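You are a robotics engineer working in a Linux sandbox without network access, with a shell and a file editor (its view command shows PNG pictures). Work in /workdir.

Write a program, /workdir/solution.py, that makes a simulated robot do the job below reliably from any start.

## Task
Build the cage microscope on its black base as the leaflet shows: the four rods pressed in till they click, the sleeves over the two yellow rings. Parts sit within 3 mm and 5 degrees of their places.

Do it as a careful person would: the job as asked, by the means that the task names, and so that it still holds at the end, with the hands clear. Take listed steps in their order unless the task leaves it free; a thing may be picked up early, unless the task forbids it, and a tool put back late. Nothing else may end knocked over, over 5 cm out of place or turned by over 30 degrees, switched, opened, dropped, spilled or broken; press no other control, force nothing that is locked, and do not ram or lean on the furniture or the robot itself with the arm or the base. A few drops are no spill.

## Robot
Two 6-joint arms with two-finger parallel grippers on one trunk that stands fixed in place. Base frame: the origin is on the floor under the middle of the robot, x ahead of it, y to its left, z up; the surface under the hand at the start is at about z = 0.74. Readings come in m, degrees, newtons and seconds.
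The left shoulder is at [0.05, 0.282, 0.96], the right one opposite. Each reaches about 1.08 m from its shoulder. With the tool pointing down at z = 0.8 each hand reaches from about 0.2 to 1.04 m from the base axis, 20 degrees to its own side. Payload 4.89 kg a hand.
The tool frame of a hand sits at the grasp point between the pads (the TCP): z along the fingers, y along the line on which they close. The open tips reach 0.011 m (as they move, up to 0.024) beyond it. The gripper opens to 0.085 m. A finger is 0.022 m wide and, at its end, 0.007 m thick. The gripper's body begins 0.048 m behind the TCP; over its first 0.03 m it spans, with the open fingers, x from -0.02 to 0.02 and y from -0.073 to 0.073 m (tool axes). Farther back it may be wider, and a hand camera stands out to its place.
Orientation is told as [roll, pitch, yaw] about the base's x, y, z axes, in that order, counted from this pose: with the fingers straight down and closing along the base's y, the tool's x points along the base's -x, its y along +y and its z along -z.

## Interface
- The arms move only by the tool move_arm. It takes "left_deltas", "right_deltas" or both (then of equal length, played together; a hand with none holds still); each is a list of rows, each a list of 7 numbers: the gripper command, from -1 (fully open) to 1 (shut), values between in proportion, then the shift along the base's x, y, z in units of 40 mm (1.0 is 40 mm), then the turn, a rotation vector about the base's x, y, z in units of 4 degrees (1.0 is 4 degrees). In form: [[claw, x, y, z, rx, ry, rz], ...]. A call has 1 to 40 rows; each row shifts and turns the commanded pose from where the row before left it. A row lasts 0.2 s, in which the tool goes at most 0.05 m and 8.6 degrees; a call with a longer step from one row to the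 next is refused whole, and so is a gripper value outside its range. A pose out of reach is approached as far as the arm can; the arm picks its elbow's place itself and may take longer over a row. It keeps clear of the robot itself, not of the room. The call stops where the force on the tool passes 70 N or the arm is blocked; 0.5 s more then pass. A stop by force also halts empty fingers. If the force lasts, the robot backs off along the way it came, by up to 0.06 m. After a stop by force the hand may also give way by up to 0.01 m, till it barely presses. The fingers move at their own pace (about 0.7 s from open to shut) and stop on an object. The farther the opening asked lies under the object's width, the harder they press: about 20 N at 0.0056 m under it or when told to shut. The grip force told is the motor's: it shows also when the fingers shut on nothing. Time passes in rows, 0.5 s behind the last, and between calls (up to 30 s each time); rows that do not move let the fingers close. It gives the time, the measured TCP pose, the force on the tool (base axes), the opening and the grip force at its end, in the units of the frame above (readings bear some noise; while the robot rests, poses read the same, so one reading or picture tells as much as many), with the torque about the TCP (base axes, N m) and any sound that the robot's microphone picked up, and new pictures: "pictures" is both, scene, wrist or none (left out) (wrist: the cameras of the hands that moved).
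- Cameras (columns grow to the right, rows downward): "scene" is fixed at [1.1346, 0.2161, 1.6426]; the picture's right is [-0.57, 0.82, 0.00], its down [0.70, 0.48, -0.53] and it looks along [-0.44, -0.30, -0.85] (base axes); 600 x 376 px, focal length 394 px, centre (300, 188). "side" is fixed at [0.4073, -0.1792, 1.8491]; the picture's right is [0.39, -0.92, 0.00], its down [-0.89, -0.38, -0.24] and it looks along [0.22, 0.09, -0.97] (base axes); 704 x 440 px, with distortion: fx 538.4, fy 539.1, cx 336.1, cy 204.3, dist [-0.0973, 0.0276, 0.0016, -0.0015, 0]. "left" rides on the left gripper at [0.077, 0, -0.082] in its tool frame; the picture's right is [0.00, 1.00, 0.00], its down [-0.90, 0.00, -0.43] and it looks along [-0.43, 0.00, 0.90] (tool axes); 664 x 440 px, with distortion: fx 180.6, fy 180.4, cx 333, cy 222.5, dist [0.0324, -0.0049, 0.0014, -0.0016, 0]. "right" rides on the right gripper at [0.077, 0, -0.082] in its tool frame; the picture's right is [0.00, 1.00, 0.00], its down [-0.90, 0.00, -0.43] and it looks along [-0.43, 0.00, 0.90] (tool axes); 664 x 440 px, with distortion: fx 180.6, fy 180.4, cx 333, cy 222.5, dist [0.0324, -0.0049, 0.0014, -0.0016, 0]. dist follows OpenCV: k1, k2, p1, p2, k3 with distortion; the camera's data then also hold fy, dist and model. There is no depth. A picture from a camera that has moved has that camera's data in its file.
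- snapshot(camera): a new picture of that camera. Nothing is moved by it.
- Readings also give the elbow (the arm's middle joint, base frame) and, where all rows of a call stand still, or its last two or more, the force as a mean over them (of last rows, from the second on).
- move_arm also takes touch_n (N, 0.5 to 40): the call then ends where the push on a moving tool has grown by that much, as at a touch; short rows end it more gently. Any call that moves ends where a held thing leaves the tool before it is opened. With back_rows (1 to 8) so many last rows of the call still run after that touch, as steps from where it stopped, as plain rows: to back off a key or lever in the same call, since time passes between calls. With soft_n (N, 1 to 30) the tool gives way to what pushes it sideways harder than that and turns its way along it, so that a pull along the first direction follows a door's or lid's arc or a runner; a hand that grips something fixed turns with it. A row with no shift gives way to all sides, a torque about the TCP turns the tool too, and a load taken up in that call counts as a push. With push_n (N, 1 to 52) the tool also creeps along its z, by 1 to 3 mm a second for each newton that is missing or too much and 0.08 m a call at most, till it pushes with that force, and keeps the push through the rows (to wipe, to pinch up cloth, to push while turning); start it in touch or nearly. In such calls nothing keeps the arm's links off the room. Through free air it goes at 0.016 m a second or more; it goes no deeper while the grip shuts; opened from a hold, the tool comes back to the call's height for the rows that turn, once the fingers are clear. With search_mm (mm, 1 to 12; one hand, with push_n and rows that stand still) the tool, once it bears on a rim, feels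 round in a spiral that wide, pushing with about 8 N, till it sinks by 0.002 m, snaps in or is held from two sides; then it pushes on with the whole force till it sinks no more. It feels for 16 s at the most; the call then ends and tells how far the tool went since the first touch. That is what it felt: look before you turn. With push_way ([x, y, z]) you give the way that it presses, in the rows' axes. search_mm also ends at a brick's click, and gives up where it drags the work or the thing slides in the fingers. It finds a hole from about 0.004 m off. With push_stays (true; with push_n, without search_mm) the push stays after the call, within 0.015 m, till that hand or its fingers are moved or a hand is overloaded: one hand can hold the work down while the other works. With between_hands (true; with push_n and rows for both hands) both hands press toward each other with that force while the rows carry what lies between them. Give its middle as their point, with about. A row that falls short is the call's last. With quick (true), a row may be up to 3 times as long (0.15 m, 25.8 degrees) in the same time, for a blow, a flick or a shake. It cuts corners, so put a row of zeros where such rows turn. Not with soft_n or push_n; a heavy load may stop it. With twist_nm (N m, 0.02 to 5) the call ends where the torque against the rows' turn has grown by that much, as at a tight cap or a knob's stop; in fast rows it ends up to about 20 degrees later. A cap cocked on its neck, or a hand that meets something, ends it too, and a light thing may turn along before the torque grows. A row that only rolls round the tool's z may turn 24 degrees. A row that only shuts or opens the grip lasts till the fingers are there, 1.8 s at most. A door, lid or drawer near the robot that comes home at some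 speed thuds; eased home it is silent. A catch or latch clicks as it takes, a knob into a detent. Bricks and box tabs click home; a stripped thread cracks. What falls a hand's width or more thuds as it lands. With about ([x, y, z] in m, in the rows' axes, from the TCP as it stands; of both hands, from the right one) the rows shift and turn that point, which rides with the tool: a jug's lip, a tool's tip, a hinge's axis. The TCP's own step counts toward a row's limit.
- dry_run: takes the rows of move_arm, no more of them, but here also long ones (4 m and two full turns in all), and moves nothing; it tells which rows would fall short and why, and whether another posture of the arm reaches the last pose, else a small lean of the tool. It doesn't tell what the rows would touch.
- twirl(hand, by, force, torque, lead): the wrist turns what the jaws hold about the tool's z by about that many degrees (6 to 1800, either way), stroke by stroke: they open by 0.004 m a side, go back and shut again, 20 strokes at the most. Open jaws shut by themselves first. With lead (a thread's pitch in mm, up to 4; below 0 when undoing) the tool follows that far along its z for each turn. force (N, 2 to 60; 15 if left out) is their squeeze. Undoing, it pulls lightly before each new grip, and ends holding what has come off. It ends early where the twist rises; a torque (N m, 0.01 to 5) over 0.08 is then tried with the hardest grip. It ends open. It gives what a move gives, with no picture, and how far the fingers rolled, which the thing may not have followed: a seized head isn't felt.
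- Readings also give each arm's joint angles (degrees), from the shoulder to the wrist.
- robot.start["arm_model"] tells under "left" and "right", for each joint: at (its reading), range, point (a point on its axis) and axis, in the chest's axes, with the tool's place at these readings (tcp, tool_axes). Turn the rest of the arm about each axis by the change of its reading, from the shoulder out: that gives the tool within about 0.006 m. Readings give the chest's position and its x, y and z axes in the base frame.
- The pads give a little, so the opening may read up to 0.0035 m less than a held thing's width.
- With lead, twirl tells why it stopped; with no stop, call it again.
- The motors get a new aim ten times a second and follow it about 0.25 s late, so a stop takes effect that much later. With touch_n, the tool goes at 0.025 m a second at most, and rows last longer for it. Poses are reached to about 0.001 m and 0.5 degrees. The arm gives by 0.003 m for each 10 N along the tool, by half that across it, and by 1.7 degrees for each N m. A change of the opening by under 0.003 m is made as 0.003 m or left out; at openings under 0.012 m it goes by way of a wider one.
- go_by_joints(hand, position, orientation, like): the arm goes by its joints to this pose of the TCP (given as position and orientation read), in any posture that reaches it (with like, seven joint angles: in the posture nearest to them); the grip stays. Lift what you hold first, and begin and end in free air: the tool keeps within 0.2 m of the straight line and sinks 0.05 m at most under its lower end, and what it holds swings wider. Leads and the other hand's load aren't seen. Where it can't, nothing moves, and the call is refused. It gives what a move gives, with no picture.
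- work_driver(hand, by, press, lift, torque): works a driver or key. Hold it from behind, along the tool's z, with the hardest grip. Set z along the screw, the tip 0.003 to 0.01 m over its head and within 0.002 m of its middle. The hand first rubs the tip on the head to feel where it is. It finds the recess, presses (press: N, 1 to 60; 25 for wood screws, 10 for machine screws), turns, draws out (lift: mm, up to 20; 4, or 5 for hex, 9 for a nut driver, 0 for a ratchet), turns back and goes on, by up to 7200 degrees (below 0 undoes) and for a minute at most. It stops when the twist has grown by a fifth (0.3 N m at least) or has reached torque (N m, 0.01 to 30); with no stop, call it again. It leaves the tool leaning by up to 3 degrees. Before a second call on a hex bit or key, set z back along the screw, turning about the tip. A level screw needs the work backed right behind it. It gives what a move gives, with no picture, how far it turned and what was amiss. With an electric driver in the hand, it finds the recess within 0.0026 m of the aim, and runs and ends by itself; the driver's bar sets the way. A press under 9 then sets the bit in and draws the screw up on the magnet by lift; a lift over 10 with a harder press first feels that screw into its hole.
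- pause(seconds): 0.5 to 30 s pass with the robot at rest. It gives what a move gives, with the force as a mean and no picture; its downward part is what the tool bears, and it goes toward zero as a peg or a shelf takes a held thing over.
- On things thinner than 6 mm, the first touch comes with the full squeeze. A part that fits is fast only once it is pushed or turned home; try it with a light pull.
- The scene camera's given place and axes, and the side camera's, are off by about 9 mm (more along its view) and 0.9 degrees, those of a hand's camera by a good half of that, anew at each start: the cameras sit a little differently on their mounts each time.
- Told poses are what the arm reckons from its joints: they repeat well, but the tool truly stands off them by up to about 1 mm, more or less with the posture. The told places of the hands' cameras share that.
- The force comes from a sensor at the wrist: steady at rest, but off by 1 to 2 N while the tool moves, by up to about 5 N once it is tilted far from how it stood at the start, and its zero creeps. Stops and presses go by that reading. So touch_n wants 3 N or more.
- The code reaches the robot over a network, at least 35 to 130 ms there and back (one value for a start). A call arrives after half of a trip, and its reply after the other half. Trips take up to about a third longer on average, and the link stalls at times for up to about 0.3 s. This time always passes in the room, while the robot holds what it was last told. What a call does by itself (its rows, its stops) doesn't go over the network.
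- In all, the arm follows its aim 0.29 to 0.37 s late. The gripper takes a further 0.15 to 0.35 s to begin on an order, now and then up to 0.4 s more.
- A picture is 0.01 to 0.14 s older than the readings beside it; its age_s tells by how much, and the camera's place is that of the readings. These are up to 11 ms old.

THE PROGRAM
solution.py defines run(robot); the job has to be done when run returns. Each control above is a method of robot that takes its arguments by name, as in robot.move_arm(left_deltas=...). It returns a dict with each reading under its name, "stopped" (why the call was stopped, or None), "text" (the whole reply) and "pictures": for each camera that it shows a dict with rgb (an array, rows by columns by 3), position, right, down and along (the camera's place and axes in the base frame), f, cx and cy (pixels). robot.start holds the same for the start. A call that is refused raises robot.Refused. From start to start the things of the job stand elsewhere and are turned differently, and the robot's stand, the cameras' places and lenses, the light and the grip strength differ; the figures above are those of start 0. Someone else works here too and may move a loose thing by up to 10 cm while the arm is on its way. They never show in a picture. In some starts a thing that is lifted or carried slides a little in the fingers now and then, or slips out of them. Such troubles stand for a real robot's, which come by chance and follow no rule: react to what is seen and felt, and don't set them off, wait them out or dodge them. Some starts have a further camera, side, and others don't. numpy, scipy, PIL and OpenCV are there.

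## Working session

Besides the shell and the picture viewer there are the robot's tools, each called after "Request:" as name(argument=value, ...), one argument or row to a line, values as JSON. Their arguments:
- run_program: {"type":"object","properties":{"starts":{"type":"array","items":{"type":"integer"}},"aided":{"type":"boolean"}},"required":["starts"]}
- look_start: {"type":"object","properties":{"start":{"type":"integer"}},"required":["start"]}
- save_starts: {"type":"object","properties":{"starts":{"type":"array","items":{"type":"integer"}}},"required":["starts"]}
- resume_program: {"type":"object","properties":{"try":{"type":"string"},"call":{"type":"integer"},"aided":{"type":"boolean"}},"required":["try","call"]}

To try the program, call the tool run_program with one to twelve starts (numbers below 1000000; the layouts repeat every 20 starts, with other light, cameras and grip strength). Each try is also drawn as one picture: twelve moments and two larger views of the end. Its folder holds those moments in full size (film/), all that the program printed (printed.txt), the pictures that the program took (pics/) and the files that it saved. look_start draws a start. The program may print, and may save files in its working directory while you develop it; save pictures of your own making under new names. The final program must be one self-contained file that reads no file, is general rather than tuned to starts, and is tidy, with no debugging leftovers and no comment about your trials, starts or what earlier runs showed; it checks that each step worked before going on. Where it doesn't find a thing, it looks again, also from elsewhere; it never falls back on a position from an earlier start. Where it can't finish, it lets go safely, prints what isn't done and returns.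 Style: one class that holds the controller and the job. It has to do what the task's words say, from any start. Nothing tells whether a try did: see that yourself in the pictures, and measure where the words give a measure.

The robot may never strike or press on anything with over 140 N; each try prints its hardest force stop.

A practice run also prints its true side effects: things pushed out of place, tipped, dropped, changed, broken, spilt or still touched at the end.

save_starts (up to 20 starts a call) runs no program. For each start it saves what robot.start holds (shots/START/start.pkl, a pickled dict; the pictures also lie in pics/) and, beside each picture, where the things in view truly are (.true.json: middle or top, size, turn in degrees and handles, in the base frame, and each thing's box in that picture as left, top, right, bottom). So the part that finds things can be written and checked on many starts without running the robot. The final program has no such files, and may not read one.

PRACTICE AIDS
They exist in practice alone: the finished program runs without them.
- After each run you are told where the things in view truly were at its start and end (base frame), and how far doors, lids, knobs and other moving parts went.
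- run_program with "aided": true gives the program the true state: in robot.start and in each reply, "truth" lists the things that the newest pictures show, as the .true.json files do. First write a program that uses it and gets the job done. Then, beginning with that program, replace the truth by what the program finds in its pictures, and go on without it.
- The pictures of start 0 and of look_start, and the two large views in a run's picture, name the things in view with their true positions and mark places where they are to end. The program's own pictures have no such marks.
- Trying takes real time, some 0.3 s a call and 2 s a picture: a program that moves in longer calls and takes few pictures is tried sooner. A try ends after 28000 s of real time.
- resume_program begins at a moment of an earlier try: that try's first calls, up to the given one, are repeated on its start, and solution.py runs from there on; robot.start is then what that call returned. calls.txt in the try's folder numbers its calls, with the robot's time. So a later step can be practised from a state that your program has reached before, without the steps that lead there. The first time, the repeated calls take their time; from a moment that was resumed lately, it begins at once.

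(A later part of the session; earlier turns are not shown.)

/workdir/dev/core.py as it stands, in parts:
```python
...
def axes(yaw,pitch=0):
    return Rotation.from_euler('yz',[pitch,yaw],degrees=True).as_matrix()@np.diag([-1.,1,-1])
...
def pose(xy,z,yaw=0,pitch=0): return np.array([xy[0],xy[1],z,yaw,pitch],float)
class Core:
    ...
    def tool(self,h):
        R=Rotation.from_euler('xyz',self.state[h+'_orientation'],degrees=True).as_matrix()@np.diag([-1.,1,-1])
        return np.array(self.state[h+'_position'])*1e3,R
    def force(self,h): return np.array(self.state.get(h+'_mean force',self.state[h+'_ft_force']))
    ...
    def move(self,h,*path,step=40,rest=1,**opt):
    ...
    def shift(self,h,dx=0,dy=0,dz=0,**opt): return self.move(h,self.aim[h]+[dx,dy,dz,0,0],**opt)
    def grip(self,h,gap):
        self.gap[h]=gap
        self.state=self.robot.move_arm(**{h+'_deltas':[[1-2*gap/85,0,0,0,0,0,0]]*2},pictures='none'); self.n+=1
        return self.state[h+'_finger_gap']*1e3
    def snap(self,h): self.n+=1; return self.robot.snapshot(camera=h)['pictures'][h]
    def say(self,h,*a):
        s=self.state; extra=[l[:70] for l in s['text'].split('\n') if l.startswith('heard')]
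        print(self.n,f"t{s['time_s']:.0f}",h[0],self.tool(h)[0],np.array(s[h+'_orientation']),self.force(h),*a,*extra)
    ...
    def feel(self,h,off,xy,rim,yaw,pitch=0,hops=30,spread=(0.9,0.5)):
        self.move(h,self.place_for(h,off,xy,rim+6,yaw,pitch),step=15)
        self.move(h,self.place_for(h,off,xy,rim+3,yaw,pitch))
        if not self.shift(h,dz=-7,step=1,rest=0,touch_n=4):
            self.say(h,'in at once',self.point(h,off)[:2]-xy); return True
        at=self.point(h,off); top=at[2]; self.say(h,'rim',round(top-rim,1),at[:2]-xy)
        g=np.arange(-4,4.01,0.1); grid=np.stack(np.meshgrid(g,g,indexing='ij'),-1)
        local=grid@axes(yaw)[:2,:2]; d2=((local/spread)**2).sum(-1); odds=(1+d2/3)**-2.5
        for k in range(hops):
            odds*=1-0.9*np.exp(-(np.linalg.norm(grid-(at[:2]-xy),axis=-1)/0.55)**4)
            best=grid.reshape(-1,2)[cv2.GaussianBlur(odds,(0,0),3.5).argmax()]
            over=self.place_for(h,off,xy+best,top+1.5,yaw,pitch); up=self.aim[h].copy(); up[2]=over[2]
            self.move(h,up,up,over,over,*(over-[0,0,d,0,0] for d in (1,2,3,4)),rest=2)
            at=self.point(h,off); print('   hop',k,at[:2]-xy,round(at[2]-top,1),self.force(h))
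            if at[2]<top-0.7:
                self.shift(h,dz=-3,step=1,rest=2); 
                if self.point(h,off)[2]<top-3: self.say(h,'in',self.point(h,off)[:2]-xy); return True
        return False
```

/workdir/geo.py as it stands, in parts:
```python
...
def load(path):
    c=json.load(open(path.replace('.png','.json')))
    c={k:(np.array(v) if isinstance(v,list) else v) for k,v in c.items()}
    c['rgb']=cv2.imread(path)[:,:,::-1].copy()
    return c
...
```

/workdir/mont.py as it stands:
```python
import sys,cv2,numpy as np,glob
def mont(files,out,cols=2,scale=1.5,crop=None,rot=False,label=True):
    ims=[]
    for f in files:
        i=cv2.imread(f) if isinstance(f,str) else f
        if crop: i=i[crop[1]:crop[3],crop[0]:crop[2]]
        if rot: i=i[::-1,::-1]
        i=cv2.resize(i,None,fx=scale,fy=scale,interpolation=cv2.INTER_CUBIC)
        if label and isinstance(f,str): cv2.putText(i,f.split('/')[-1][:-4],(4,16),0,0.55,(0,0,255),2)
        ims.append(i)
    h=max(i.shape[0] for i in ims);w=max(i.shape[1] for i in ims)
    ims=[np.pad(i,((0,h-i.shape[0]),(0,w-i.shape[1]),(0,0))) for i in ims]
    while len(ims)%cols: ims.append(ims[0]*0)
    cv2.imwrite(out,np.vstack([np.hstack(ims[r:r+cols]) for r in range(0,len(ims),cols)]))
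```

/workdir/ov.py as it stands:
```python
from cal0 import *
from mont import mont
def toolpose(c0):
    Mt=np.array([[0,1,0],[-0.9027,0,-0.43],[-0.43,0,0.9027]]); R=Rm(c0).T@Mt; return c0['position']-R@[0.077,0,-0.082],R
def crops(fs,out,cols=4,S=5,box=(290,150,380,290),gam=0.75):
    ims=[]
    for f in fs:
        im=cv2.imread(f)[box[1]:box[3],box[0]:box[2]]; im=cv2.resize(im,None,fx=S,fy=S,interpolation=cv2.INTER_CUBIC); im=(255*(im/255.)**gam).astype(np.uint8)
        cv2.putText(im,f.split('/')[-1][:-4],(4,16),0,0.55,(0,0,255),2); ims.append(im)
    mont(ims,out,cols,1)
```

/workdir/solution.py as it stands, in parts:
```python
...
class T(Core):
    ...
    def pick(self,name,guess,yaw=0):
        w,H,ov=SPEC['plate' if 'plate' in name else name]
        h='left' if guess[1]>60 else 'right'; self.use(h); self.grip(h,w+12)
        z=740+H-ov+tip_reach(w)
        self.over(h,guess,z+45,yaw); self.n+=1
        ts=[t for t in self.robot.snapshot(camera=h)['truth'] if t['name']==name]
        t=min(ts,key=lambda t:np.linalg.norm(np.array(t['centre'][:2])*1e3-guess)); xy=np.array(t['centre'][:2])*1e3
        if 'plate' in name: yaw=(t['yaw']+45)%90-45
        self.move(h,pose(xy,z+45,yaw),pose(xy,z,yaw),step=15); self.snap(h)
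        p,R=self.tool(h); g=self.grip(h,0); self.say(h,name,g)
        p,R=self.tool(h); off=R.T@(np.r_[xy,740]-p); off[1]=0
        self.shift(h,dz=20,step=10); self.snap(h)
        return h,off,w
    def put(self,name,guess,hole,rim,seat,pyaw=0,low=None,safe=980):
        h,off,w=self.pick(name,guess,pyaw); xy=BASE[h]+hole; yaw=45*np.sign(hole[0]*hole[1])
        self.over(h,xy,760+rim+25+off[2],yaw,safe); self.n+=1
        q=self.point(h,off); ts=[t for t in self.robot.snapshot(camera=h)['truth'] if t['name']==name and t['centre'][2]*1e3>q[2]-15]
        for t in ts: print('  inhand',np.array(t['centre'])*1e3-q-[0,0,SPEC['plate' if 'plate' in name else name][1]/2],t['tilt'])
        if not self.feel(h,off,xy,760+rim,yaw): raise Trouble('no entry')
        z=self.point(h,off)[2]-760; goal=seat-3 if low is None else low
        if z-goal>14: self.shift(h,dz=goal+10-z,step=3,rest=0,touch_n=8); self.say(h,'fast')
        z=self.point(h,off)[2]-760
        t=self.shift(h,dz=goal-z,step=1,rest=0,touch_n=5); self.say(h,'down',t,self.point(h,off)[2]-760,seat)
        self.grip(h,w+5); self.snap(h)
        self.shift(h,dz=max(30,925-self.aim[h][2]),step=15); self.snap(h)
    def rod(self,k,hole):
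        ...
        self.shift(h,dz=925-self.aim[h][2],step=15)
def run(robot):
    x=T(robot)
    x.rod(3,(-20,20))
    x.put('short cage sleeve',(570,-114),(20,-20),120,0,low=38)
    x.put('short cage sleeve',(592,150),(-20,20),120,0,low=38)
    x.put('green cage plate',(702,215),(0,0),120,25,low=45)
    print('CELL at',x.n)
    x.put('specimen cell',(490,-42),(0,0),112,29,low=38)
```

Request:
resume_program(
  try="013_start13",
  call=104,
  aided=true,
)

```text
start 13: the program crashed; ended at 276 s after 43 calls; force stops 0; side effects: cm rod3 is still touched; picture: runs/014_start13/film.png
truly, at the start (base frame, m): lamp puck middle [0.714, -0.252, 0.753], turned 116.0 degrees; opal diffuser middle [0.443, -0.139, 0.745], turned -21.0 degrees; short cage sleeve middle [0.57, -0.114, 0.752], turned 134.0 degrees; short cage sleeve middle [0.534, -0.126, 0.752], turned 160.0 degrees; green cage plate middle [0.702, 0.215, 0.745], turned -170.0 degrees; short cage sleeve middle [0.592, 0.15, 0.752], turned 150.0 degrees; short cage sleeve middle [0.588, 0.113, 0.752], turned -60.0 degrees; red cage plate middle [0.47, 0.261, 0.745], turned 95.0 degrees; long cage sleeve middle [0.639, 0.232, 0.757], turned 72.0 degrees; long cage sleeve middle [0.474, 0.099, 0.757], turned -3.0 degrees; blue cage plate middle [0.688, 0.122, 0.745], turned 42.0 degrees; specimen cell middle [0.49, -0.042, 0.747], turned -21.0 degrees; cage objective middle [0.453, -0.33, 0.756], turned -78.0 degrees; draw tube middle [0.718, -0.101, 0.767], turned -170.0 degrees; cage eyepiece middle [0.475, 0.023, 0.76], turned -170.0 degrees; eyepiece cover middle [0.501, -0.209, 0.746], turned -7.0 degrees
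truly, at the end (base frame, m): lamp puck middle [0.615, -0.02, 0.758], turned 116.0 degrees; opal diffuser middle [0.615, -0.02, 0.768], turned -21.0 degrees; short cage sleeve middle [0.57, -0.114, 0.752], turned 134.0 degrees; short cage sleeve middle [0.534, -0.126, 0.752], turned 160.0 degrees; green cage plate middle [0.702, 0.215, 0.745], turned -170.0 degrees; short cage sleeve middle [0.592, 0.15, 0.752], turned 150.0 degrees; short cage sleeve middle [0.588, 0.113, 0.752], turned -60.0 degrees; red cage plate middle [0.47, 0.261, 0.745], turned 95.0 degrees; long cage sleeve middle [0.639, 0.232, 0.757], turned 72.0 degrees; long cage sleeve middle [0.474, 0.099, 0.757], turned -3.0 degrees; blue cage plate middle [0.688, 0.122, 0.745], turned 42.0 degrees; specimen cell middle [0.49, -0.042, 0.747], turned -21.0 degrees; cage objective middle [0.453, -0.33, 0.756], turned -78.0 degrees; draw tube middle [0.718, -0.101, 0.767], turned -170.0 degrees; cage eyepiece middle [0.475, 0.023, 0.76], turned -170.0 degrees; eyepiece cover middle [0.501, -0.209, 0.746], turned -7.0 degrees
5 t182 l [666.7 279.7 839.6] [ 0.3  0.  -0.2] [-0.58  0.15  0.08] rod 5.8999999999999995
13 t195 l [595.3  -0.2 856.7] [ -0.1   0.  -44.9] [-0.6  0.5  0.4] rim 3.1 [ 0.1  -0.53]
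   hop 0 [0.11 0.16] 0.0 [-0.82  0.31  4.12]
   hop 1 [-0.27  0.37] 0.0 [-0.69  0.46  3.99]
   hop 2 [ 0.5  -0.53] -0.2 [-1.34  0.52  4.22]
   hop 3 [-0.37  0.67] 0.1 [-0.99  0.43  4.1 ]
   hop 4 [-0.69 -0.01] -0.1 [-1.06  0.95  3.8 ]
   hop 5 [ 1.   -0.73] -0.3 [-1.73  0.59  3.67]
   hop 6 [-1.07  0.67] -0.1 [-0.55  0.49  4.16]
   hop 7 [0.2  0.07] -0.3 [-1.7   0.4   3.44]
   hop 8 [ 0.78 -0.04] -0.3 [-1.67  0.21  3.92]
   hop 9 [ 0.6  -1.03] 0.0 [-1.15  0.85  3.56]
   hop 10 [-0.49  0.96] 0.0 [-0.78  0.19  4.11]
   hop 11 [ 0.11 -0.31] -0.1 [-0.82  0.8   4.  ]
   hop 12 [0.18 0.66] -0.1 [-1.67 -0.05  3.92]
   hop 13 [-0.09 -1.01] -0.2 [-0.93  0.87  3.86]
   hop 14 [-0.99  1.16] -0.1 [-0.65  0.64  4.01]
   hop 15 [ 1.2  -1.33] -0.3 [-1.07  0.83  4.07]
   hop 16 [-0.46 -0.31] -0.3 [-0.23  0.85  4.42]
   hop 17 [ 1.1  -0.33] -0.2 [-1.1   0.26  3.73]
   hop 18 [-0.77  0.27] -0.1 [-0.32  0.37  4.5 ]
   hop 19 [-1.39  1.16] -0.1 [-0.53  0.28  3.8 ]
   hop 20 [0.58 0.36] -0.3 [-1.74  0.26  3.6 ]
   hop 21 [-0.22  1.16] -0.2 [-1.2  -0.5   5.56]
   hop 22 [-0.79  0.59] -0.0 [-0.27  0.85  3.73]
   hop 23 [-1.09  0.09] -0.0 [-0.42  1.13  3.56]
   hop 24 [ 1.38 -1.04] -0.1 [-1.55  0.22  3.53]
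   hop 25 [ 1.11 -1.51] -0.0 [-0.7   0.97  4.06]
   hop 26 [-0.89  1.46] -0.1 [-0.59  0.17  4.12]
   hop 27 [-0.36 -0.48] -0.1 [-0.21  2.13  4.05]
   hop 28 [ 0.64 -1.58] 0.0 [-0.02  1.86  3.81]
   hop 29 [0.08 0.36] -0.3 [-0.66  0.01  3.97]
Traceback (most recent call last):
  File "solution.py", line 58, in run
    x.rod(3,(-20,20))
    ~~~~~^^^^^^^^^^^^
  File "solution.py", line 49, in rod
    if not self.feel(h,off,xy,760,yaw): raise Trouble('no entry')
                                        ^^^^^^^^^^^^^^^^^^^^^^^^^
core.Trouble: no entry
```

```bash
cd /workdir; ls runs/014_start13/pics runs/014_start13/film | tr '\n' ' '; python -c "
from ov import *
fs=sorted(glob.glob('runs/014_start13/pics/*left.png'))[-4:]
crops(fs,'v/a.png',4,3,(270,160,395,400))"
```

```text
runs/014_start13/film: 00_0s.png 01_23s.png 02_41s.png 03_63s.png 04_84s.png 05_100s.png 06_123s.png 07_148s.png 08_175s.png 09_206s.png 10_246s.png 11_276s.png  runs/014_start13/pics: 133_left.json 133_left.png 136_left.json 136_left.png 139_left.json 139_left.png 
```

View /workdir/v/a.png

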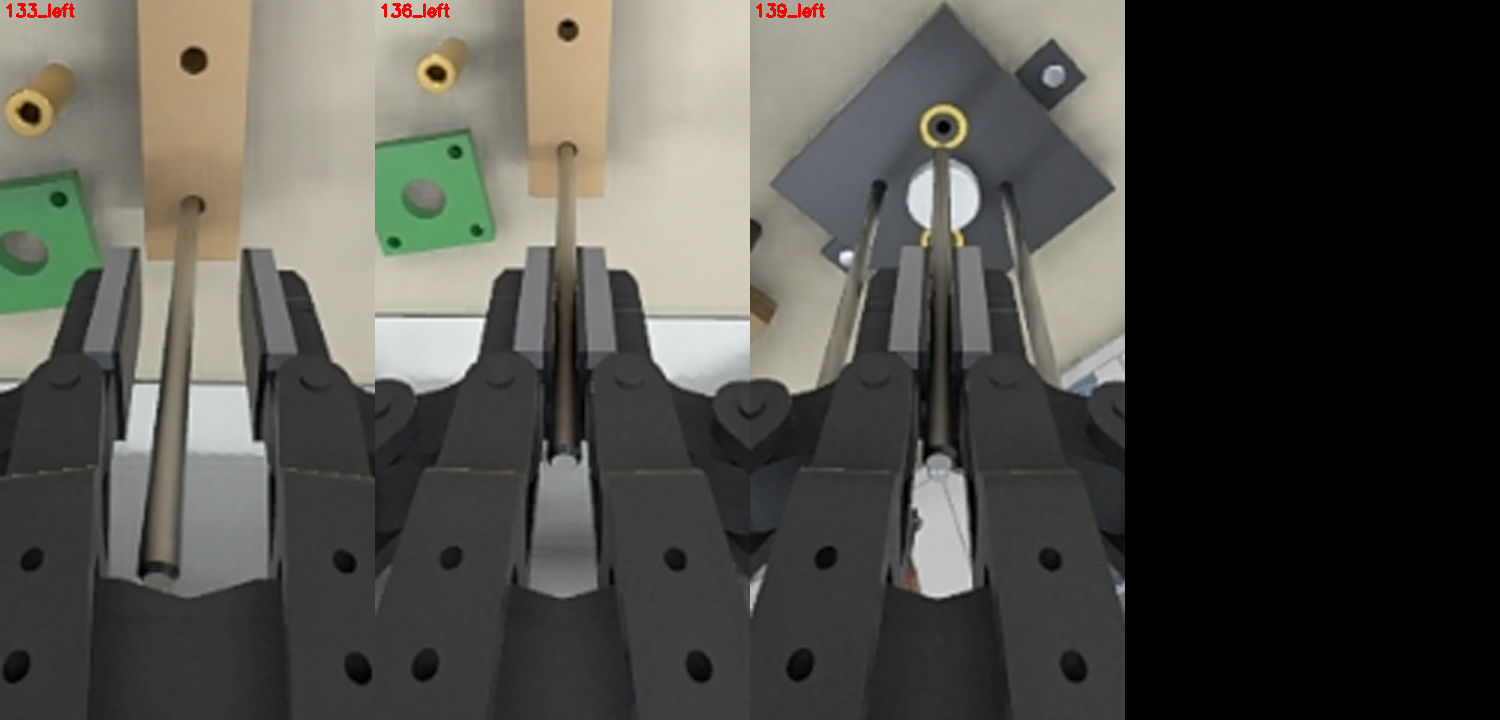

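```bash
cd /workdir; sed -n 115,119p runs/014_start13/calls.txt; python - <<'E'
s=open('solution.py').read()
s=s.replace("    x.rod(3,(-20,20))\n","""    h='left'
    for j in range(30):
        x.shift(h,dz=-3,step=1,rest=2)
        if 'snap' in x.state['text'] or x.force(h)[2]>55: break
    x.say(h,'pressed',j); x.shift(h,dz=x.force(h)[2]/2); x.grip(h,14); x.shift(h,dz=80,step=15)
""")
open('solution.py','w').write(s)
E
```

```text
115 193.0 s move_arm
116 194.0 s move_arm
117 195.3 s move_arm
118 198.0 s move_arm
119 200.7 s move_arm
```

Request:
resume_program(
  try="014_start13",
  call=117,
  aided=true,
)

```text
start 13: the program ran to its end; ended at 371 s after 100 calls; force stops 0; side effects: none; picture: runs/015_start13/film.png
truly, at the start (base frame, m): lamp puck middle [0.714, -0.252, 0.753], turned 116.0 degrees; opal diffuser middle [0.443, -0.139, 0.745], turned -21.0 degrees; short cage sleeve middle [0.57, -0.114, 0.752], turned 134.0 degrees; short cage sleeve middle [0.534, -0.126, 0.752], turned 160.0 degrees; green cage plate middle [0.702, 0.215, 0.745], turned -170.0 degrees; short cage sleeve middle [0.592, 0.15, 0.752], turned 150.0 degrees; short cage sleeve middle [0.588, 0.113, 0.752], turned -60.0 degrees; red cage plate middle [0.47, 0.261, 0.745], turned 95.0 degrees; long cage sleeve middle [0.639, 0.232, 0.757], turned 72.0 degrees; long cage sleeve middle [0.474, 0.099, 0.757], turned -3.0 degrees; blue cage plate middle [0.688, 0.122, 0.745], turned 42.0 degrees; specimen cell middle [0.49, -0.042, 0.747], turned -21.0 degrees; cage objective middle [0.453, -0.33, 0.756], turned -78.0 degrees; draw tube middle [0.718, -0.101, 0.767], turned -170.0 degrees; cage eyepiece middle [0.475, 0.023, 0.76], turned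 -170.0 degrees; eyepiece cover middle [0.501, -0.209, 0.746], turned -7.0 degrees
truly, at the end (base frame, m): opal diffuser middle [0.615, -0.02, 0.768], turned -21.0 degrees; short cage sleeve middle [0.635, -0.04, 0.772], turned 88.0 degrees; short cage sleeve middle [0.534, -0.126, 0.752], turned 160.0 degrees; green cage plate middle [0.615, -0.02, 0.79], turned -179.0 degrees; short cage sleeve middle [0.595, 0.0, 0.773], turned 131.0 degrees; short cage sleeve middle [0.588, 0.113, 0.752], turned -60.0 degrees; red cage plate middle [0.47, 0.261, 0.745], turned 95.0 degrees; long cage sleeve middle [0.639, 0.232, 0.757], turned 72.0 degrees; long cage sleeve middle [0.474, 0.099, 0.757], turned -3.0 degrees; blue cage plate middle [0.688, 0.122, 0.745], turned 42.0 degrees; specimen cell middle [0.615, -0.02, 0.796], turned -12.0 degrees; cage objective middle [0.453, -0.33, 0.756], turned -78.0 degrees; draw tube middle [0.718, -0.101, 0.767], turned -170.0 degrees; cage eyepiece middle [0.475, 0.023, 0.76], turned -170.0 degrees; eyepiece cover middle [0.501, -0.209, 0.746], turned -7.0 degrees; cage rod middle [0.635, -0.04, 0.813], turned -128.0 degrees
6 t206 l [594.2   0.5 838.3] [  0.1   0.  -45. ] [-7.26  3.72 15.09] pressed 5 heard: snap
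16 t223 r [ 569.4 -114.3  780.7] [-0.2  0.   0. ] [0.13 0.4  0.33] short cage sleeve 14.0
  inhand [-0.48  0.07 -0.8 ] 0
23 t232 r [634.8 -39.8 917.2] [  0.1  -0.1 -45.3] [-0.3  0.2 -0.1] in at once [ 0.32 -0.03]
24 t238 r [634.9 -39.8 847.5] [  0.1  -0.1 -45.3] [ 0.1  0.  -0.1] fast
25 t240 r [634.6 -39.8 839.1] [  0.1  -0.1 -44.8] [ 0.1  0.5 -0.1] down False 38.40246632599076 0
36 t256 l [593.  149.7 781. ] [ 0.1 -0.2 -0.2] [-0.25  0.12 -0.06] short cage sleeve 14.0
  inhand [ 0.41 -0.41 -0.41] 0
43 t265 l [596.2  -0.6 920.1] [  0.    0.2 -44.8] [-0.3  0.1  0.3] rim -0.9 [-0.01  0.31]
   hop 0 [ 0.69 -0.89] 0.7 [-1.44  0.89  5.69]
   hop 1 [ 0.49 -0.79] 0.5 [-1.58  0.99  5.91]
   hop 2 [ 0.39 -0.79] 0.4 [-1.41  0.88  5.89]
   hop 3 [-0.16 -0.44] -0.3 [-0.88  1.11  3.97]
   hop 4 [-0.16 -0.34] -0.4 [-0.93  0.9   3.74]
   hop 5 [-0.16 -0.34] -0.4 [-0.7   0.84  4.14]
   hop 6 [-0.26 -0.24] -0.5 [-0.89  0.66  4.04]
   hop 7 [-0.26 -0.24] -0.6 [-1.1   0.81  4.01]
   hop 8 [-0.26 -0.14] -0.6 [-1.24  0.48  3.91]
   hop 9 [-0.36 -0.14] -0.6 [-1.47  0.56  3.84]
   hop 10 [-0.31  0.41] -2.7 [-0.52  0.12 -0.64]
55 t296 l [595.5  -0.5 914.7] [  0.    0.2 -45.3] [-0.44  0.   -0.32] in [-0.71  0.41]
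56 t301 l [595.5  -0.7 848.8] [  0.    0.2 -45.3] [-0.6  0.4 -0.4] fast
57 t304 l [595.4  -0.3 838.5] [ -0.1  -0.3 -44.9] [-0.6  0.1 -0.6] down False 37.49792268591602 0
67 t317 l [701.5 214.7 763.3] [ 0.  -0.1 10. ] [-0.07  0.06 -0.14] green cage plate 53.900000000000006
  inhand [ 0.54  0.5  -0.2 ] 0
74 t327 l [614.5 -20.  899.3] [0.  0.1 0.1] [-0.5 -0.2 -1.1] in at once [-0.34  0.  ]
75 t332 l [614.8 -20.3 838.9] [0.  0.1 0.1] [-0.3  0.2 -1.3] fast
76 t334 l [614.7 -20.  831.7] [ 0.   0.  -0.1] [-0.1 -0.2 -1. ] down True 48.39908515954028 25
CELL at 80
87 t351 r [489.8 -42.4 775.2] [-0.2 -0.1  0. ] [0.19 0.06 0.12] specimen cell 26.9
  inhand [ 0.82  0.14 -0.7 ] 0
94 t360 r [614.9 -20.2 903.5] [0.1 0.1 0. ] [-0.1  0.3 -0.3] in at once [-0.02  0.06]
95 t365 r [615.4 -19.9 842. ] [0.1 0.1 0. ] [ 0.2  0.5 -0.2] fast
96 t367 r [615.2 -20.2 833.9] [0.1 0.1 0. ] [ 0.3  0.2 -0.5] down False 38.70118064108863 29
```

```bash
cd /workdir; tail -2 runs/015_start13/calls.txt; python - <<'E'
s=open('solution.py').read()
s=s[:s.index("def run")]+'''def run(robot):
    x=T(robot)
    x.put('short cage sleeve',(534,-126),(20,-20),120,35,low=35)
    x.put('short cage sleeve',(588,113),(-20,20),120,35,low=35)
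    x.put('red cage plate',(470,261),(0,0),120,60)
    x.put('cage objective',(453,-330),(0,0),70,50,safe=1000)
    x.put('long cage sleeve',(639,232),(20,-20),120,70)
    x.put('long cage sleeve',(474,99),(-20,20),120,70)
    x.put('blue cage plate',(688,122),(0,0),120,105)
    x.put('draw tube',(718,-101),(0,0),115,101,safe=1000)
    x.put('cage eyepiece',(475,23),(0,0),155,140,safe=1020)
    x.put('eyepiece cover',(501,-209),(0,0),180,170.5,safe=1020)
    x.move('right',pose((560,-100),1020,30,-25)); x.snap('right')
'''
s=s.replace("self.shift(h,dz=max(30,925-self.aim[h][2]),step=15)","self.shift(h,dz=max(45,925-self.aim[h][2]),step=15)")
open('solution.py','w').write(s)
s=open('dev/core.py').read()
s=s.replace("self.move(h,up,up,over,over,","self.move(h,up,up,over+[2*(-1)**k,2*(-1)**(k//2),0,0,0],over,over,")
open('dev/core.py','w').write(s)
E
```

```text
216 371.1 s move_arm
217 371.1 s snapshot
```

Request:
resume_program(
  try="015_start13",
  call=217,
  aided=true,
)

```text
start 13: the program ran to its end; ended at 666 s after 198 calls; force stops 0; side effects: none; picture: runs/016_start13/film.png
truly, at the start (base frame, m): lamp puck middle [0.714, -0.252, 0.753], turned 116.0 degrees; opal diffuser middle [0.443, -0.139, 0.745], turned -21.0 degrees; short cage sleeve middle [0.57, -0.114, 0.752], turned 134.0 degrees; short cage sleeve middle [0.534, -0.126, 0.752], turned 160.0 degrees; green cage plate middle [0.702, 0.215, 0.745], turned -170.0 degrees; short cage sleeve middle [0.592, 0.15, 0.752], turned 150.0 degrees; short cage sleeve middle [0.588, 0.113, 0.752], turned -60.0 degrees; red cage plate middle [0.47, 0.261, 0.745], turned 95.0 degrees; long cage sleeve middle [0.639, 0.232, 0.757], turned 72.0 degrees; long cage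 sleeve middle [0.474, 0.099, 0.757], turned -3.0 degrees; blue cage plate middle [0.688, 0.122, 0.745], turned 42.0 degrees; specimen cell middle [0.49, -0.042, 0.747], turned -21.0 degrees; cage objective middle [0.453, -0.33, 0.756], turned -78.0 degrees; draw tube middle [0.718, -0.101, 0.767], turned -170.0 degrees; cage eyepiece middle [0.475, 0.023, 0.76], turned -170.0 degrees; eyepiece cover middle [0.501, -0.209, 0.746], turned -7.0 degrees
truly, at the end (base frame, m): opal diffuser middle [0.615, -0.02, 0.768], turned -21.0 degrees; short cage sleeve middle [0.635, -0.04, 0.772], turned 88.0 degrees; short cage sleeve middle [0.635, -0.04, 0.807], turned 117.0 degrees; green cage plate middle [0.615, -0.02, 0.79], turned -179.0 degrees; short cage sleeve middle [0.595, 0.0, 0.773], turned 131.0 degrees; short cage sleeve middle [0.595, 0.0, 0.807], turned -106.0 degrees; red cage plate middle [0.615, -0.02, 0.825], turned 90.0 degrees; long cage sleeve middle [0.635, -0.04, 0.847], turned 27.0 degrees; long cage sleeve middle [0.595, 0.0, 0.847], turned -48.0 degrees; blue cage plate middle [0.615, -0.02, 0.87], turned 0.0 degrees; specimen cell middle [0.615, -0.02, 0.796], turned -20.0 degrees; cage objective middle [0.616, -0.02, 0.825], turned -78.0 degrees; draw tube middle [0.615, -0.02, 0.888], turned -170.0 degrees; cage eyepiece middle [0.616, -0.02, 0.917], turned -169.0 degrees; eyepiece cover middle [0.616, -0.02, 0.934], turned -7.0 degrees; cage rod middle [0.635, -0.04, 0.813], turned -128.0 degrees
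89 r [615.1 -20.8 872.4] [0.  0.1 0. ] [ 0.1 -0.2 -0.9] in at once [-0.2 -0.6]
75 t491 r [615.2 -19.9 863.4] [0.  0.1 0. ] [ 0.   0.3 -0.8] fast
76 t494 r [615.6 -19.8 855.3] [0.  0.1 0. ] [-0.3  0.1  0. ] down True 48.89999999999998 50
87 t509 l [639.3 231.9 785.4] [-0.1  0.   0. ] [-0.52  0.39 -0.85] long cage sleeve 14.0
  inhand [ 0.09  0.03 -0.4 ] 0
94 t518 l [635.2 -40.3 921.7] [  0.1  -0.1 -45. ] [-0.2  0.  -1.4] in at once [-0.2  -0.09]
95 t522 l [635.2 -40.4 882.3] [  0.1  -0.1 -45. ] [-0.4  0.6 -1.3] fast
96 t524 l [635.3 -40.4 875.5] [  0.1  -0.1 -45. ] [-0.5 -0.1  0. ] down True 70.0998583778894 70
106 t536 l [475.   99.2 785. ] [-0.2  0.1 -0.1] [-0.12  0.   -1.08] long cage sleeve 14.0
  inhand [ 1.04 -0.05 -0.4 ] 1
113 t545 l [595.7  -0.8 923.9] [  0.1   0.  -45. ] [-0.6  0.  -1.5] rim -1.1 [-0.2  -0.09]
   hop 0 [ 0.2  -0.39] -0.4 [-1.95  0.63  2.86]
   hop 1 [-0.34  0.35] -2.0 [-0.3  -0.92 -1.12]
116 t552 l [595.5  -0.4 918.5] [  0.1   0.  -45. ] [-0.26 -0.11 -1.32] in [-0.4   0.31]
117 t556 l [595.3  -0.3 882.3] [  0.1   0.  -45. ] [-1.   0.1 -1.1] fast
118 t558 l [595.2  -0.1 875.2] [  0.   0. -45.] [-0.8 -0.1 -0.3] down True 70.19789376648725 70
128 t572 l [688.1 122.3 763.6] [-0.2  0.  41.9] [ 0.15  0.01 -1.18] blue cage plate 53.900000000000006
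  inhand [-0.44  0.04  0.6 ] 0
135 t581 l [615.7 -20.1 899.9] [-0.1  0.3  0.2] [-0.2  0.3 -1.7] in at once [ 0.   -0.14]
136 t582 l [615.7 -20.3 895.6] [-0.2 -0.2 -0.3] [-0.5  0.1 -1.7] fast
137 t585 l [615.6 -19.6 888.5] [-0.1  0.  -0.3] [ 0.   0.2 -0.5] down True 104.89963340215559 105
148 t601 r [ 718.9 -100.4  792.8] [ 0.1 -0.1  0. ] [-0.05  0.31 -0.05] draw tube 29.7
  inhand [ 0.2  -0.09 -0.1 ] 0
155 t610 r [615.9 -20.1 923.8] [ 0.  -0.1  0. ] [-0.3  0.  -0.4] in at once [-0.   0.1]
156 t614 r [616.1 -20.  913.8] [ 0.1 -0.1  0. ] [-1.2  0.   4.1] down False 101.00120802638912 101
166 t626 r [514.2 -36.3 784.4] [0.1 0.1 0. ] [ 0.01  0.25 -0.33] cage eyepiece 28.299999999999997
  inhand [ 0.2   0.05 -0.1 ] 0
173 t635 r [615.6 -19.6 955.1] [-0.2  0.1  0. ] [-0.2  0.6 -0.2] in at once [0.4  0.45]
174 t638 r [615.6 -19.7 941.5] [0.3 0.  0. ] [-0.2  0.1 -0.9] down False 137.09987122066832 140
184 t650 r [ 501.8 -209.3  766.2] [ 0.  -0.1  0. ] [-0.23 -0.01 -0.14] eyepiece cover 35.3
  inhand [ 0.6 -0.5  0.1] 0
191 t659 r [615.9 -20.6 961.7] [ 0.  -0.1  0. ] [-0.3  0.5  0. ] in at once [ 0.1 -0.4]
192 t661 r [615.8 -20.5 954.5] [ 0.  -0.1  0. ] [-0.2  0.1 -0.1] down False 168.29999999999995 170.5
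```

```bash
cd /workdir; head -32 runs/016_start13/printed.txt | cut -c1-130; python -c "
from ov import *
f=sorted(glob.glob('runs/016_start13/pics/*right.png'))[-1]
im=cv2.imread('runs/016_start13/film.png'); print(im.shape)
a=cv2.resize(cv2.imread(f)[60:300,200:460],None,fx=3,fy=3,interpolation=cv2.INTER_CUBIC)
b=im[im.shape[0]-560:]; b=cv2.resize(b,None,fx=1000/b.shape[1],fy=1000/b.shape[1])
cv2.imwrite('v/a.png',np.hstack([a,np.pad(b,((0,720-b.shape[0]),(0,0),(0,0)))]))"
```

```text
6 t379 r [ 534.2 -126.2  780.5] [-0.2 -0.1  0. ] [ 0.22  0.13 -0.66] short cage sleeve 14.0
  inhand [-0.06  0.26  0.5 ] 0
13 t388 r [635.1 -40.2 916.4] [ -0.2  -0.1 -45.3] [ 0.2  0.3 -0.2] in at once [-0.14  0.04]
14 t394 r [634.9 -40.  843.9] [  0.2   0.2 -44.8] [0.1 0.6 0. ] fast
15 t396 r [635.2 -40.3 837.8] [  0.2   0.2 -44.8] [ 0.4 -0.1  0.2] down False 37.3027939487265 35
26 t413 l [588.5 113.5 780.6] [-0.3 -0.1 -0.1] [-0.45  0.3  -0.23] short cage sleeve 14.0
  inhand [ 0.2 -0.  -0.6] 0
33 t422 l [595.8  -0.4 919.5] [ -0.1   0.  -44.8] [-0.6  0.   0. ] rim -1.1 [ 0.05 -0.05]
   hop 0 [-0.75  0.25] -2.1 [-0.39 -0.42  1.91]
35 t426 l [595.3   0.2 914.1] [ -0.1   0.  -44.8] [-0.33 -0.07 -0.39] in [-0.45  0.55]
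36 t432 l [595.3  -0.1 845.5] [  0.    0.1 -45.3] [-1.1 -2.7  1.1] fast
37 t434 l [595.1  -0.3 835.9] [  0.1   0.1 -45.2] [-0.9 -0.5  0.1] down False 35.29998544287446 35
47 t448 l [469.7 261.3 763.3] [-0.1  0.   5. ] [-0.5   0.   -0.13] red cage plate 53.900000000000006
  inhand [ 0.23 -0.24 -0.6 ] 0
54 t457 l [614.4 -20.2 898.6] [0.1 0.  0.1] [ 0.1  0.  -1.1] in at once [-0.63 -0.16]
55 t461 l [614.6 -20.2 852. ] [0.1 0.2 0. ] [-3.9 -0.1  0. ] fast
56 t464 l [614.5 -20.3 843.6] [0.1 0.  0.1] [-0.9 -0.1 -0.7] down True 60.29950373597444 60
67 t479 r [ 453.3 -330.3  786.4] [0.  0.1 0. ] [ 0.19 -0.18 -0.15] cage objective 26.200000000000003
  inhand [ 0.9  0.4 -0.2] 0
74 t489 r [615.1 -20.8 872.4] [0.  0.1 0. ] [ 0.1 -0.2 -0.9] in at once [-0.2 -0.6]
75 t491 r [615.2 -19.9 863.4] [0.  0.1 0. ] [ 0.   0.3 -0.8] fast
76 t494 r [615.6 -19.8 855.3] [0.  0.1 0. ] [-0.3  0.1  0. ] down True 48.89999999999998 50
87 t509 l [639.3 231.9 785.4] [-0.1  0.   0. ] [-0.52  0.39 -0.85] long cage sleeve 14.0
  inhand [ 0.09  0.03 -0.4 ] 0
94 t518 l [635.2 -40.3 921.7] [  0.1  -0.1 -45. ] [-0.2  0.  -1.4] in at once [-0.2  -0.09]
95 t522 l [635.2 -40.4 882.3] [  0.1  -0.1 -45. ] [-0.4  0.6 -1.3] fast
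96 t524 l [635.3 -40.4 875.5] [  0.1  -0.1 -45. ] [-0.5 -0.1  0. ] down True 70.0998583778894 70
106 t536 l [475.   99.2 785. ] [-0.2  0.1 -0.1] [-0.12  0.   -1.08] long cage sleeve 14.0
  inhand [ 1.04 -0.05 -0.4 ] 1
113 t545 l [595.7  -0.8 923.9] [  0.1   0.  -45. ] [-0.6  0.  -1.5] rim -1.1 [-0.2  -0.09]
   hop 0 [ 0.2  -0.39] -0.4 [-1.95  0.63  2.86]
   hop 1 [-0.34  0.35] -2.0 [-0.3  -0.92 -1.12]
(1000, 1280, 3)
```

View /workdir/v/a.png

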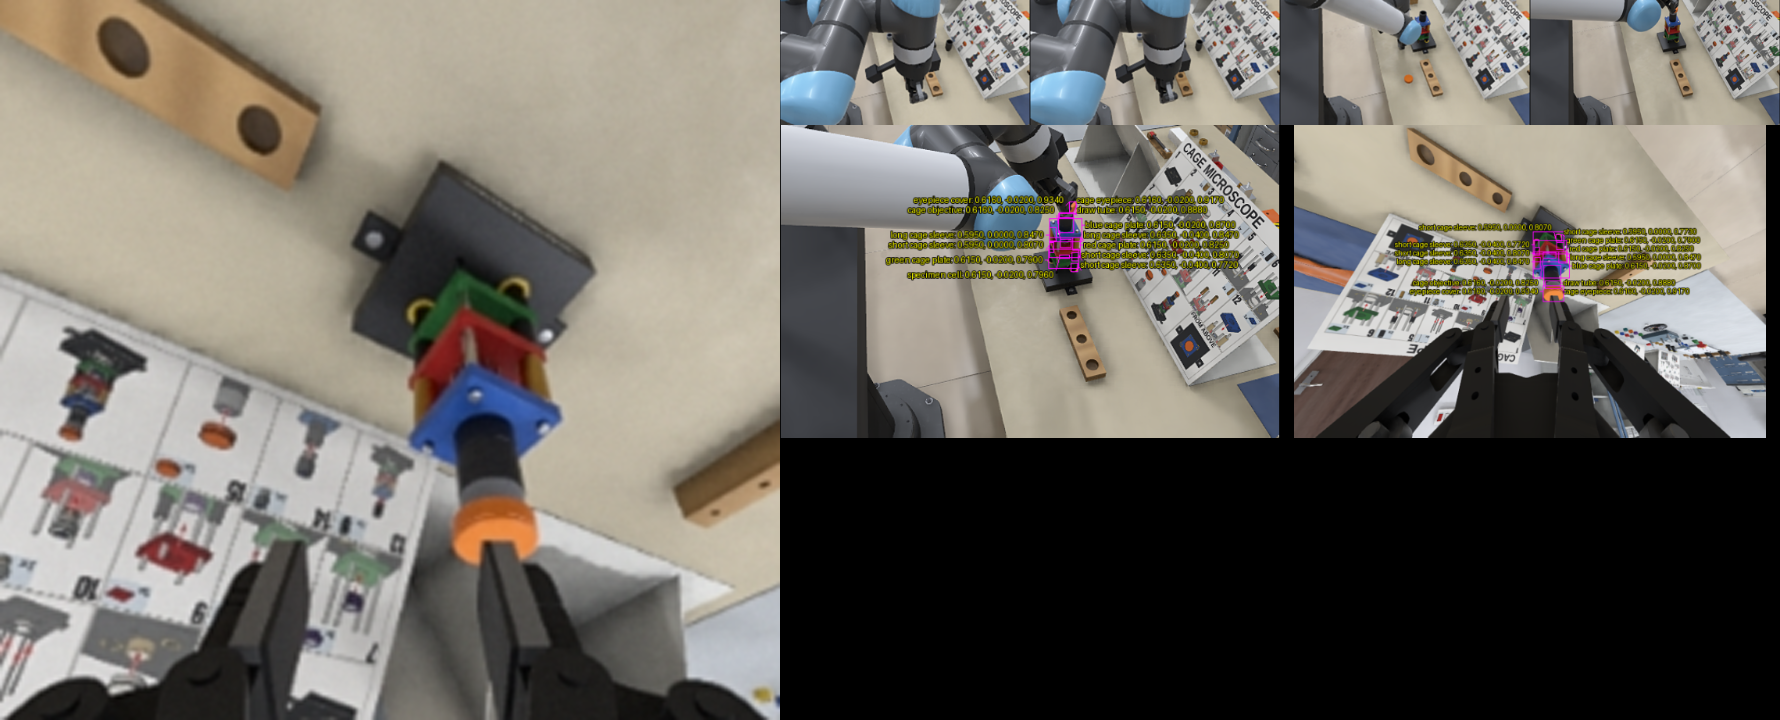

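```bash
cd /workdir; python -c "
from ov import *
fs=sorted(glob.glob('runs/015_start13/pics/*t.png'))+sorted(glob.glob('runs/016_start13/pics/*t.png'))
print(len(fs))
G=[fs[i:i+6] for i in range(0,84,6)]
G=[G[i] for i in (0,2,3,7,8,11,12,13)]
crops([g[k] for k in (0,1,3,5) for g in G],'v/a.png',8,2,(283,185,383,325))"
```

```text
86
```

View /workdir/v/a.png

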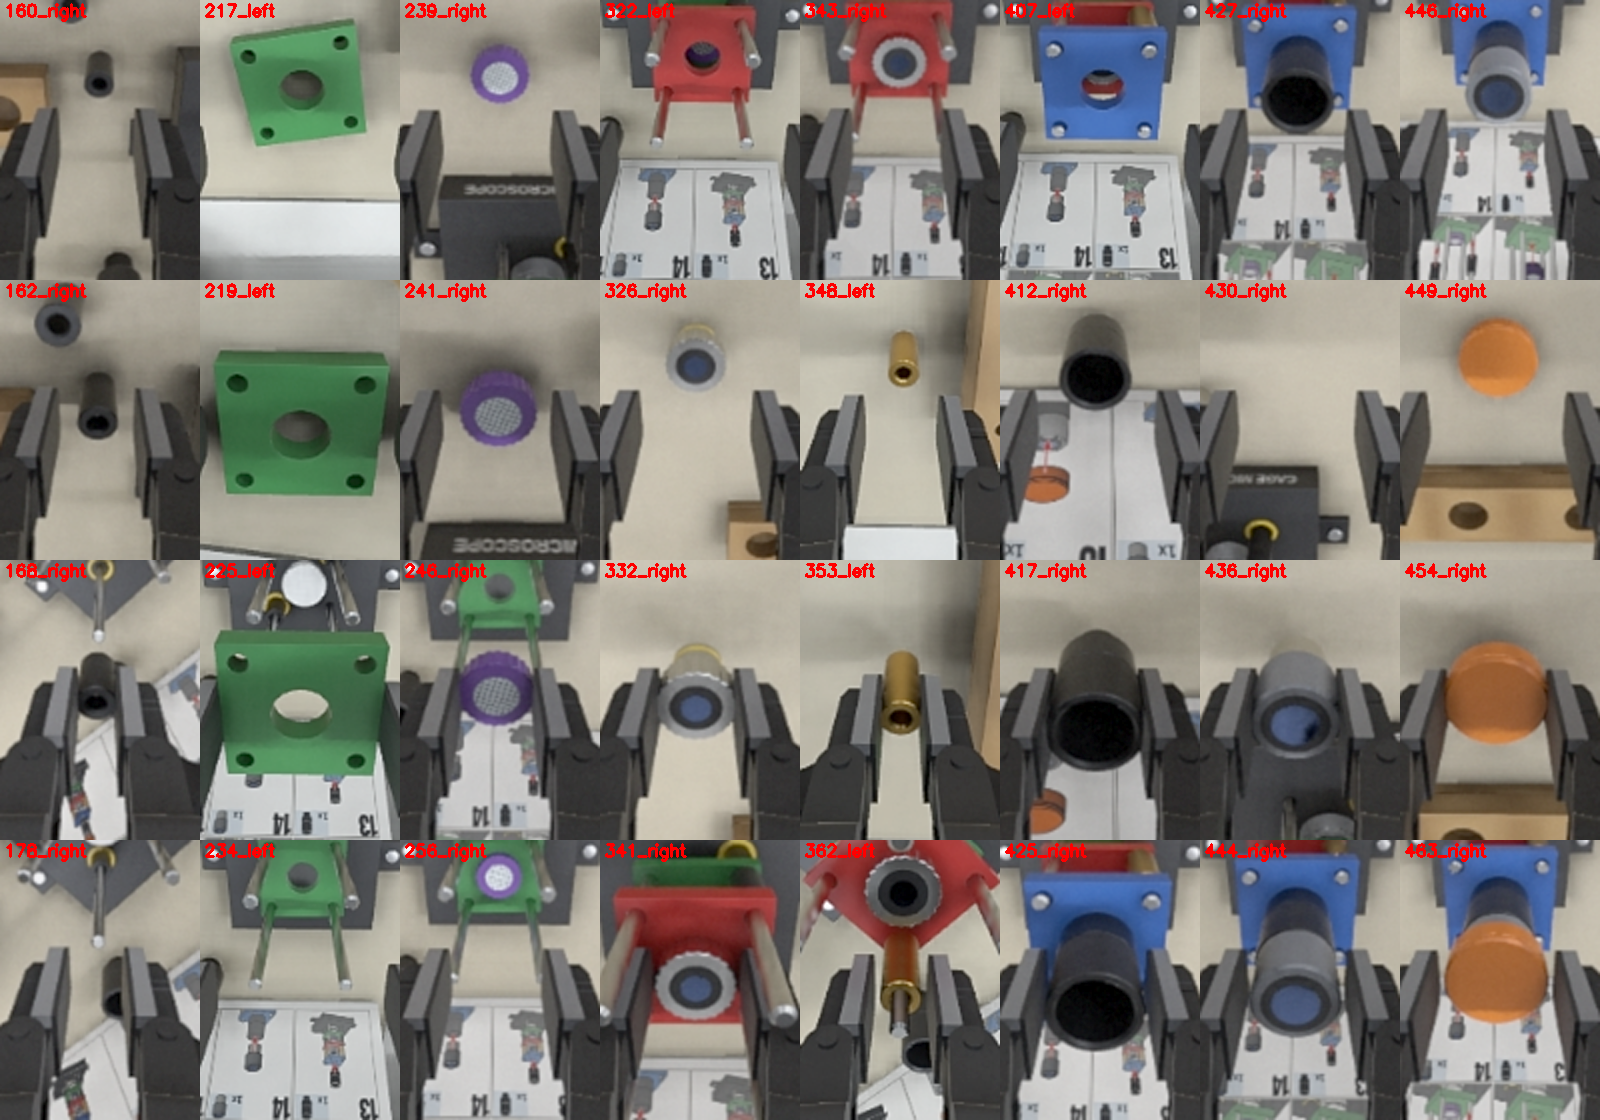

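```bash
cd /workdir; cat > solution.py <<'E'
import sys; sys.path.insert(0,'/workdir/dev')
from core import *
import pickle
PARK={'left':pose((450,420),1030),'right':pose((450,-420),1030)}
SH={'left':np.array([60,420.]),'right':np.array([60,-420.])}
def run(robot):
    x=Core(robot); out=[]; Bs=np.load('/workdir/bases.npy')*1e3
    import json,glob
    mine={t['name']:t['centre'] for t in robot.start['truth']}
    best=None
    for s in range(20):
        T={t['name']:t['centre'] for f in glob.glob(f'/workdir/shots/{s}/pics/*.true.json') for t in json.load(open(f))['things']}
        d=np.median([np.linalg.norm(np.array(T[k])-mine[k]) for k in mine if k in T and 'sleeve' not in k])
        if best is None or d<best[0]: best=(d,s)
    B=Bs[best[1]]; things={}
    def shot(h,tag):
        r=robot.snapshot(camera=h); out.append(dict(hand=h,tag=tag,pic=r['pictures'][h],truth=r['truth'],tool=x.tool(h),gap=x.gap[h]))
        for t in r['truth']: things[tuple(t['centre'])]=t
    def view(h,dx,dy,z,yaw,pitch,tag):
        p=np.r_[B+[dx,dy],z]-axes(yaw,pitch)@[77,0,-82]
        w=p-242*axes(yaw,pitch)[:,2]; d=w[:2]-SH[h]; n=np.linalg.norm(d)
        if n>840: p[:2]-=d/n*(n-840)
        x.move(h,np.r_[p,yaw,pitch]); shot(h,tag)
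    def calib(h):
        for a in ((0,0,930,0,0),(-60,70,930,-45,0),(-60,-70,930,45,0),(0,30,930,-90,0),(0,-30,930,90,0),(-90,0,920,0,-20),(30,0,950,0,15)): view(h,*a,'cal')
    x.move('left',PARK['left']); x.move('right',pose((600,-70),1000,0,-15)); shot('right','first')
    calib('right')
    for a in ((-130,-120),(0,-120),(0,-340),(-130,-340)): view('right',*a,1012,0,0,'survey')
    x.move('right',PARK['right'])
    for a in ((-130,340),(0,340),(0,120),(-130,120)): view('left',*a,1012,0,0,'survey')
    x.move('left',pose(x.aim['left'][:2]+[0,-60],930)); calib('left')
    x.move('left',pose(x.aim['left'],940))
    for dx in (-60,30): view('left',dx,300,990,0,0,'rack')
    x.move('left',pose(x.aim['left'],940)); seen=set()
    for h in ('left','right'):
        for t in list(things.values()):
            c=np.array(t['centre'])*1e3; rel=c[:2]-B
            if (rel[1]>0)!=(h=='left') or t['name'] in seen or np.linalg.norm(c[:2]-SH[h])>860 or rel[0]>100 or 190<rel[1]<410: continue
            seen.add(t['name']); x.grip(h,min(85,min(t['size'][:2])*1e3+14))
            x.move(h,pose(x.aim[h],930),pose(c,930),pose(c,824)); shot(h,'close')
        x.move(h,pose(x.aim[h],940),PARK[h])
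    pickle.dump(dict(shots=out,B=B,layout=best[1]),open('data.pkl','wb'))
E
```

```text
(no output)
```

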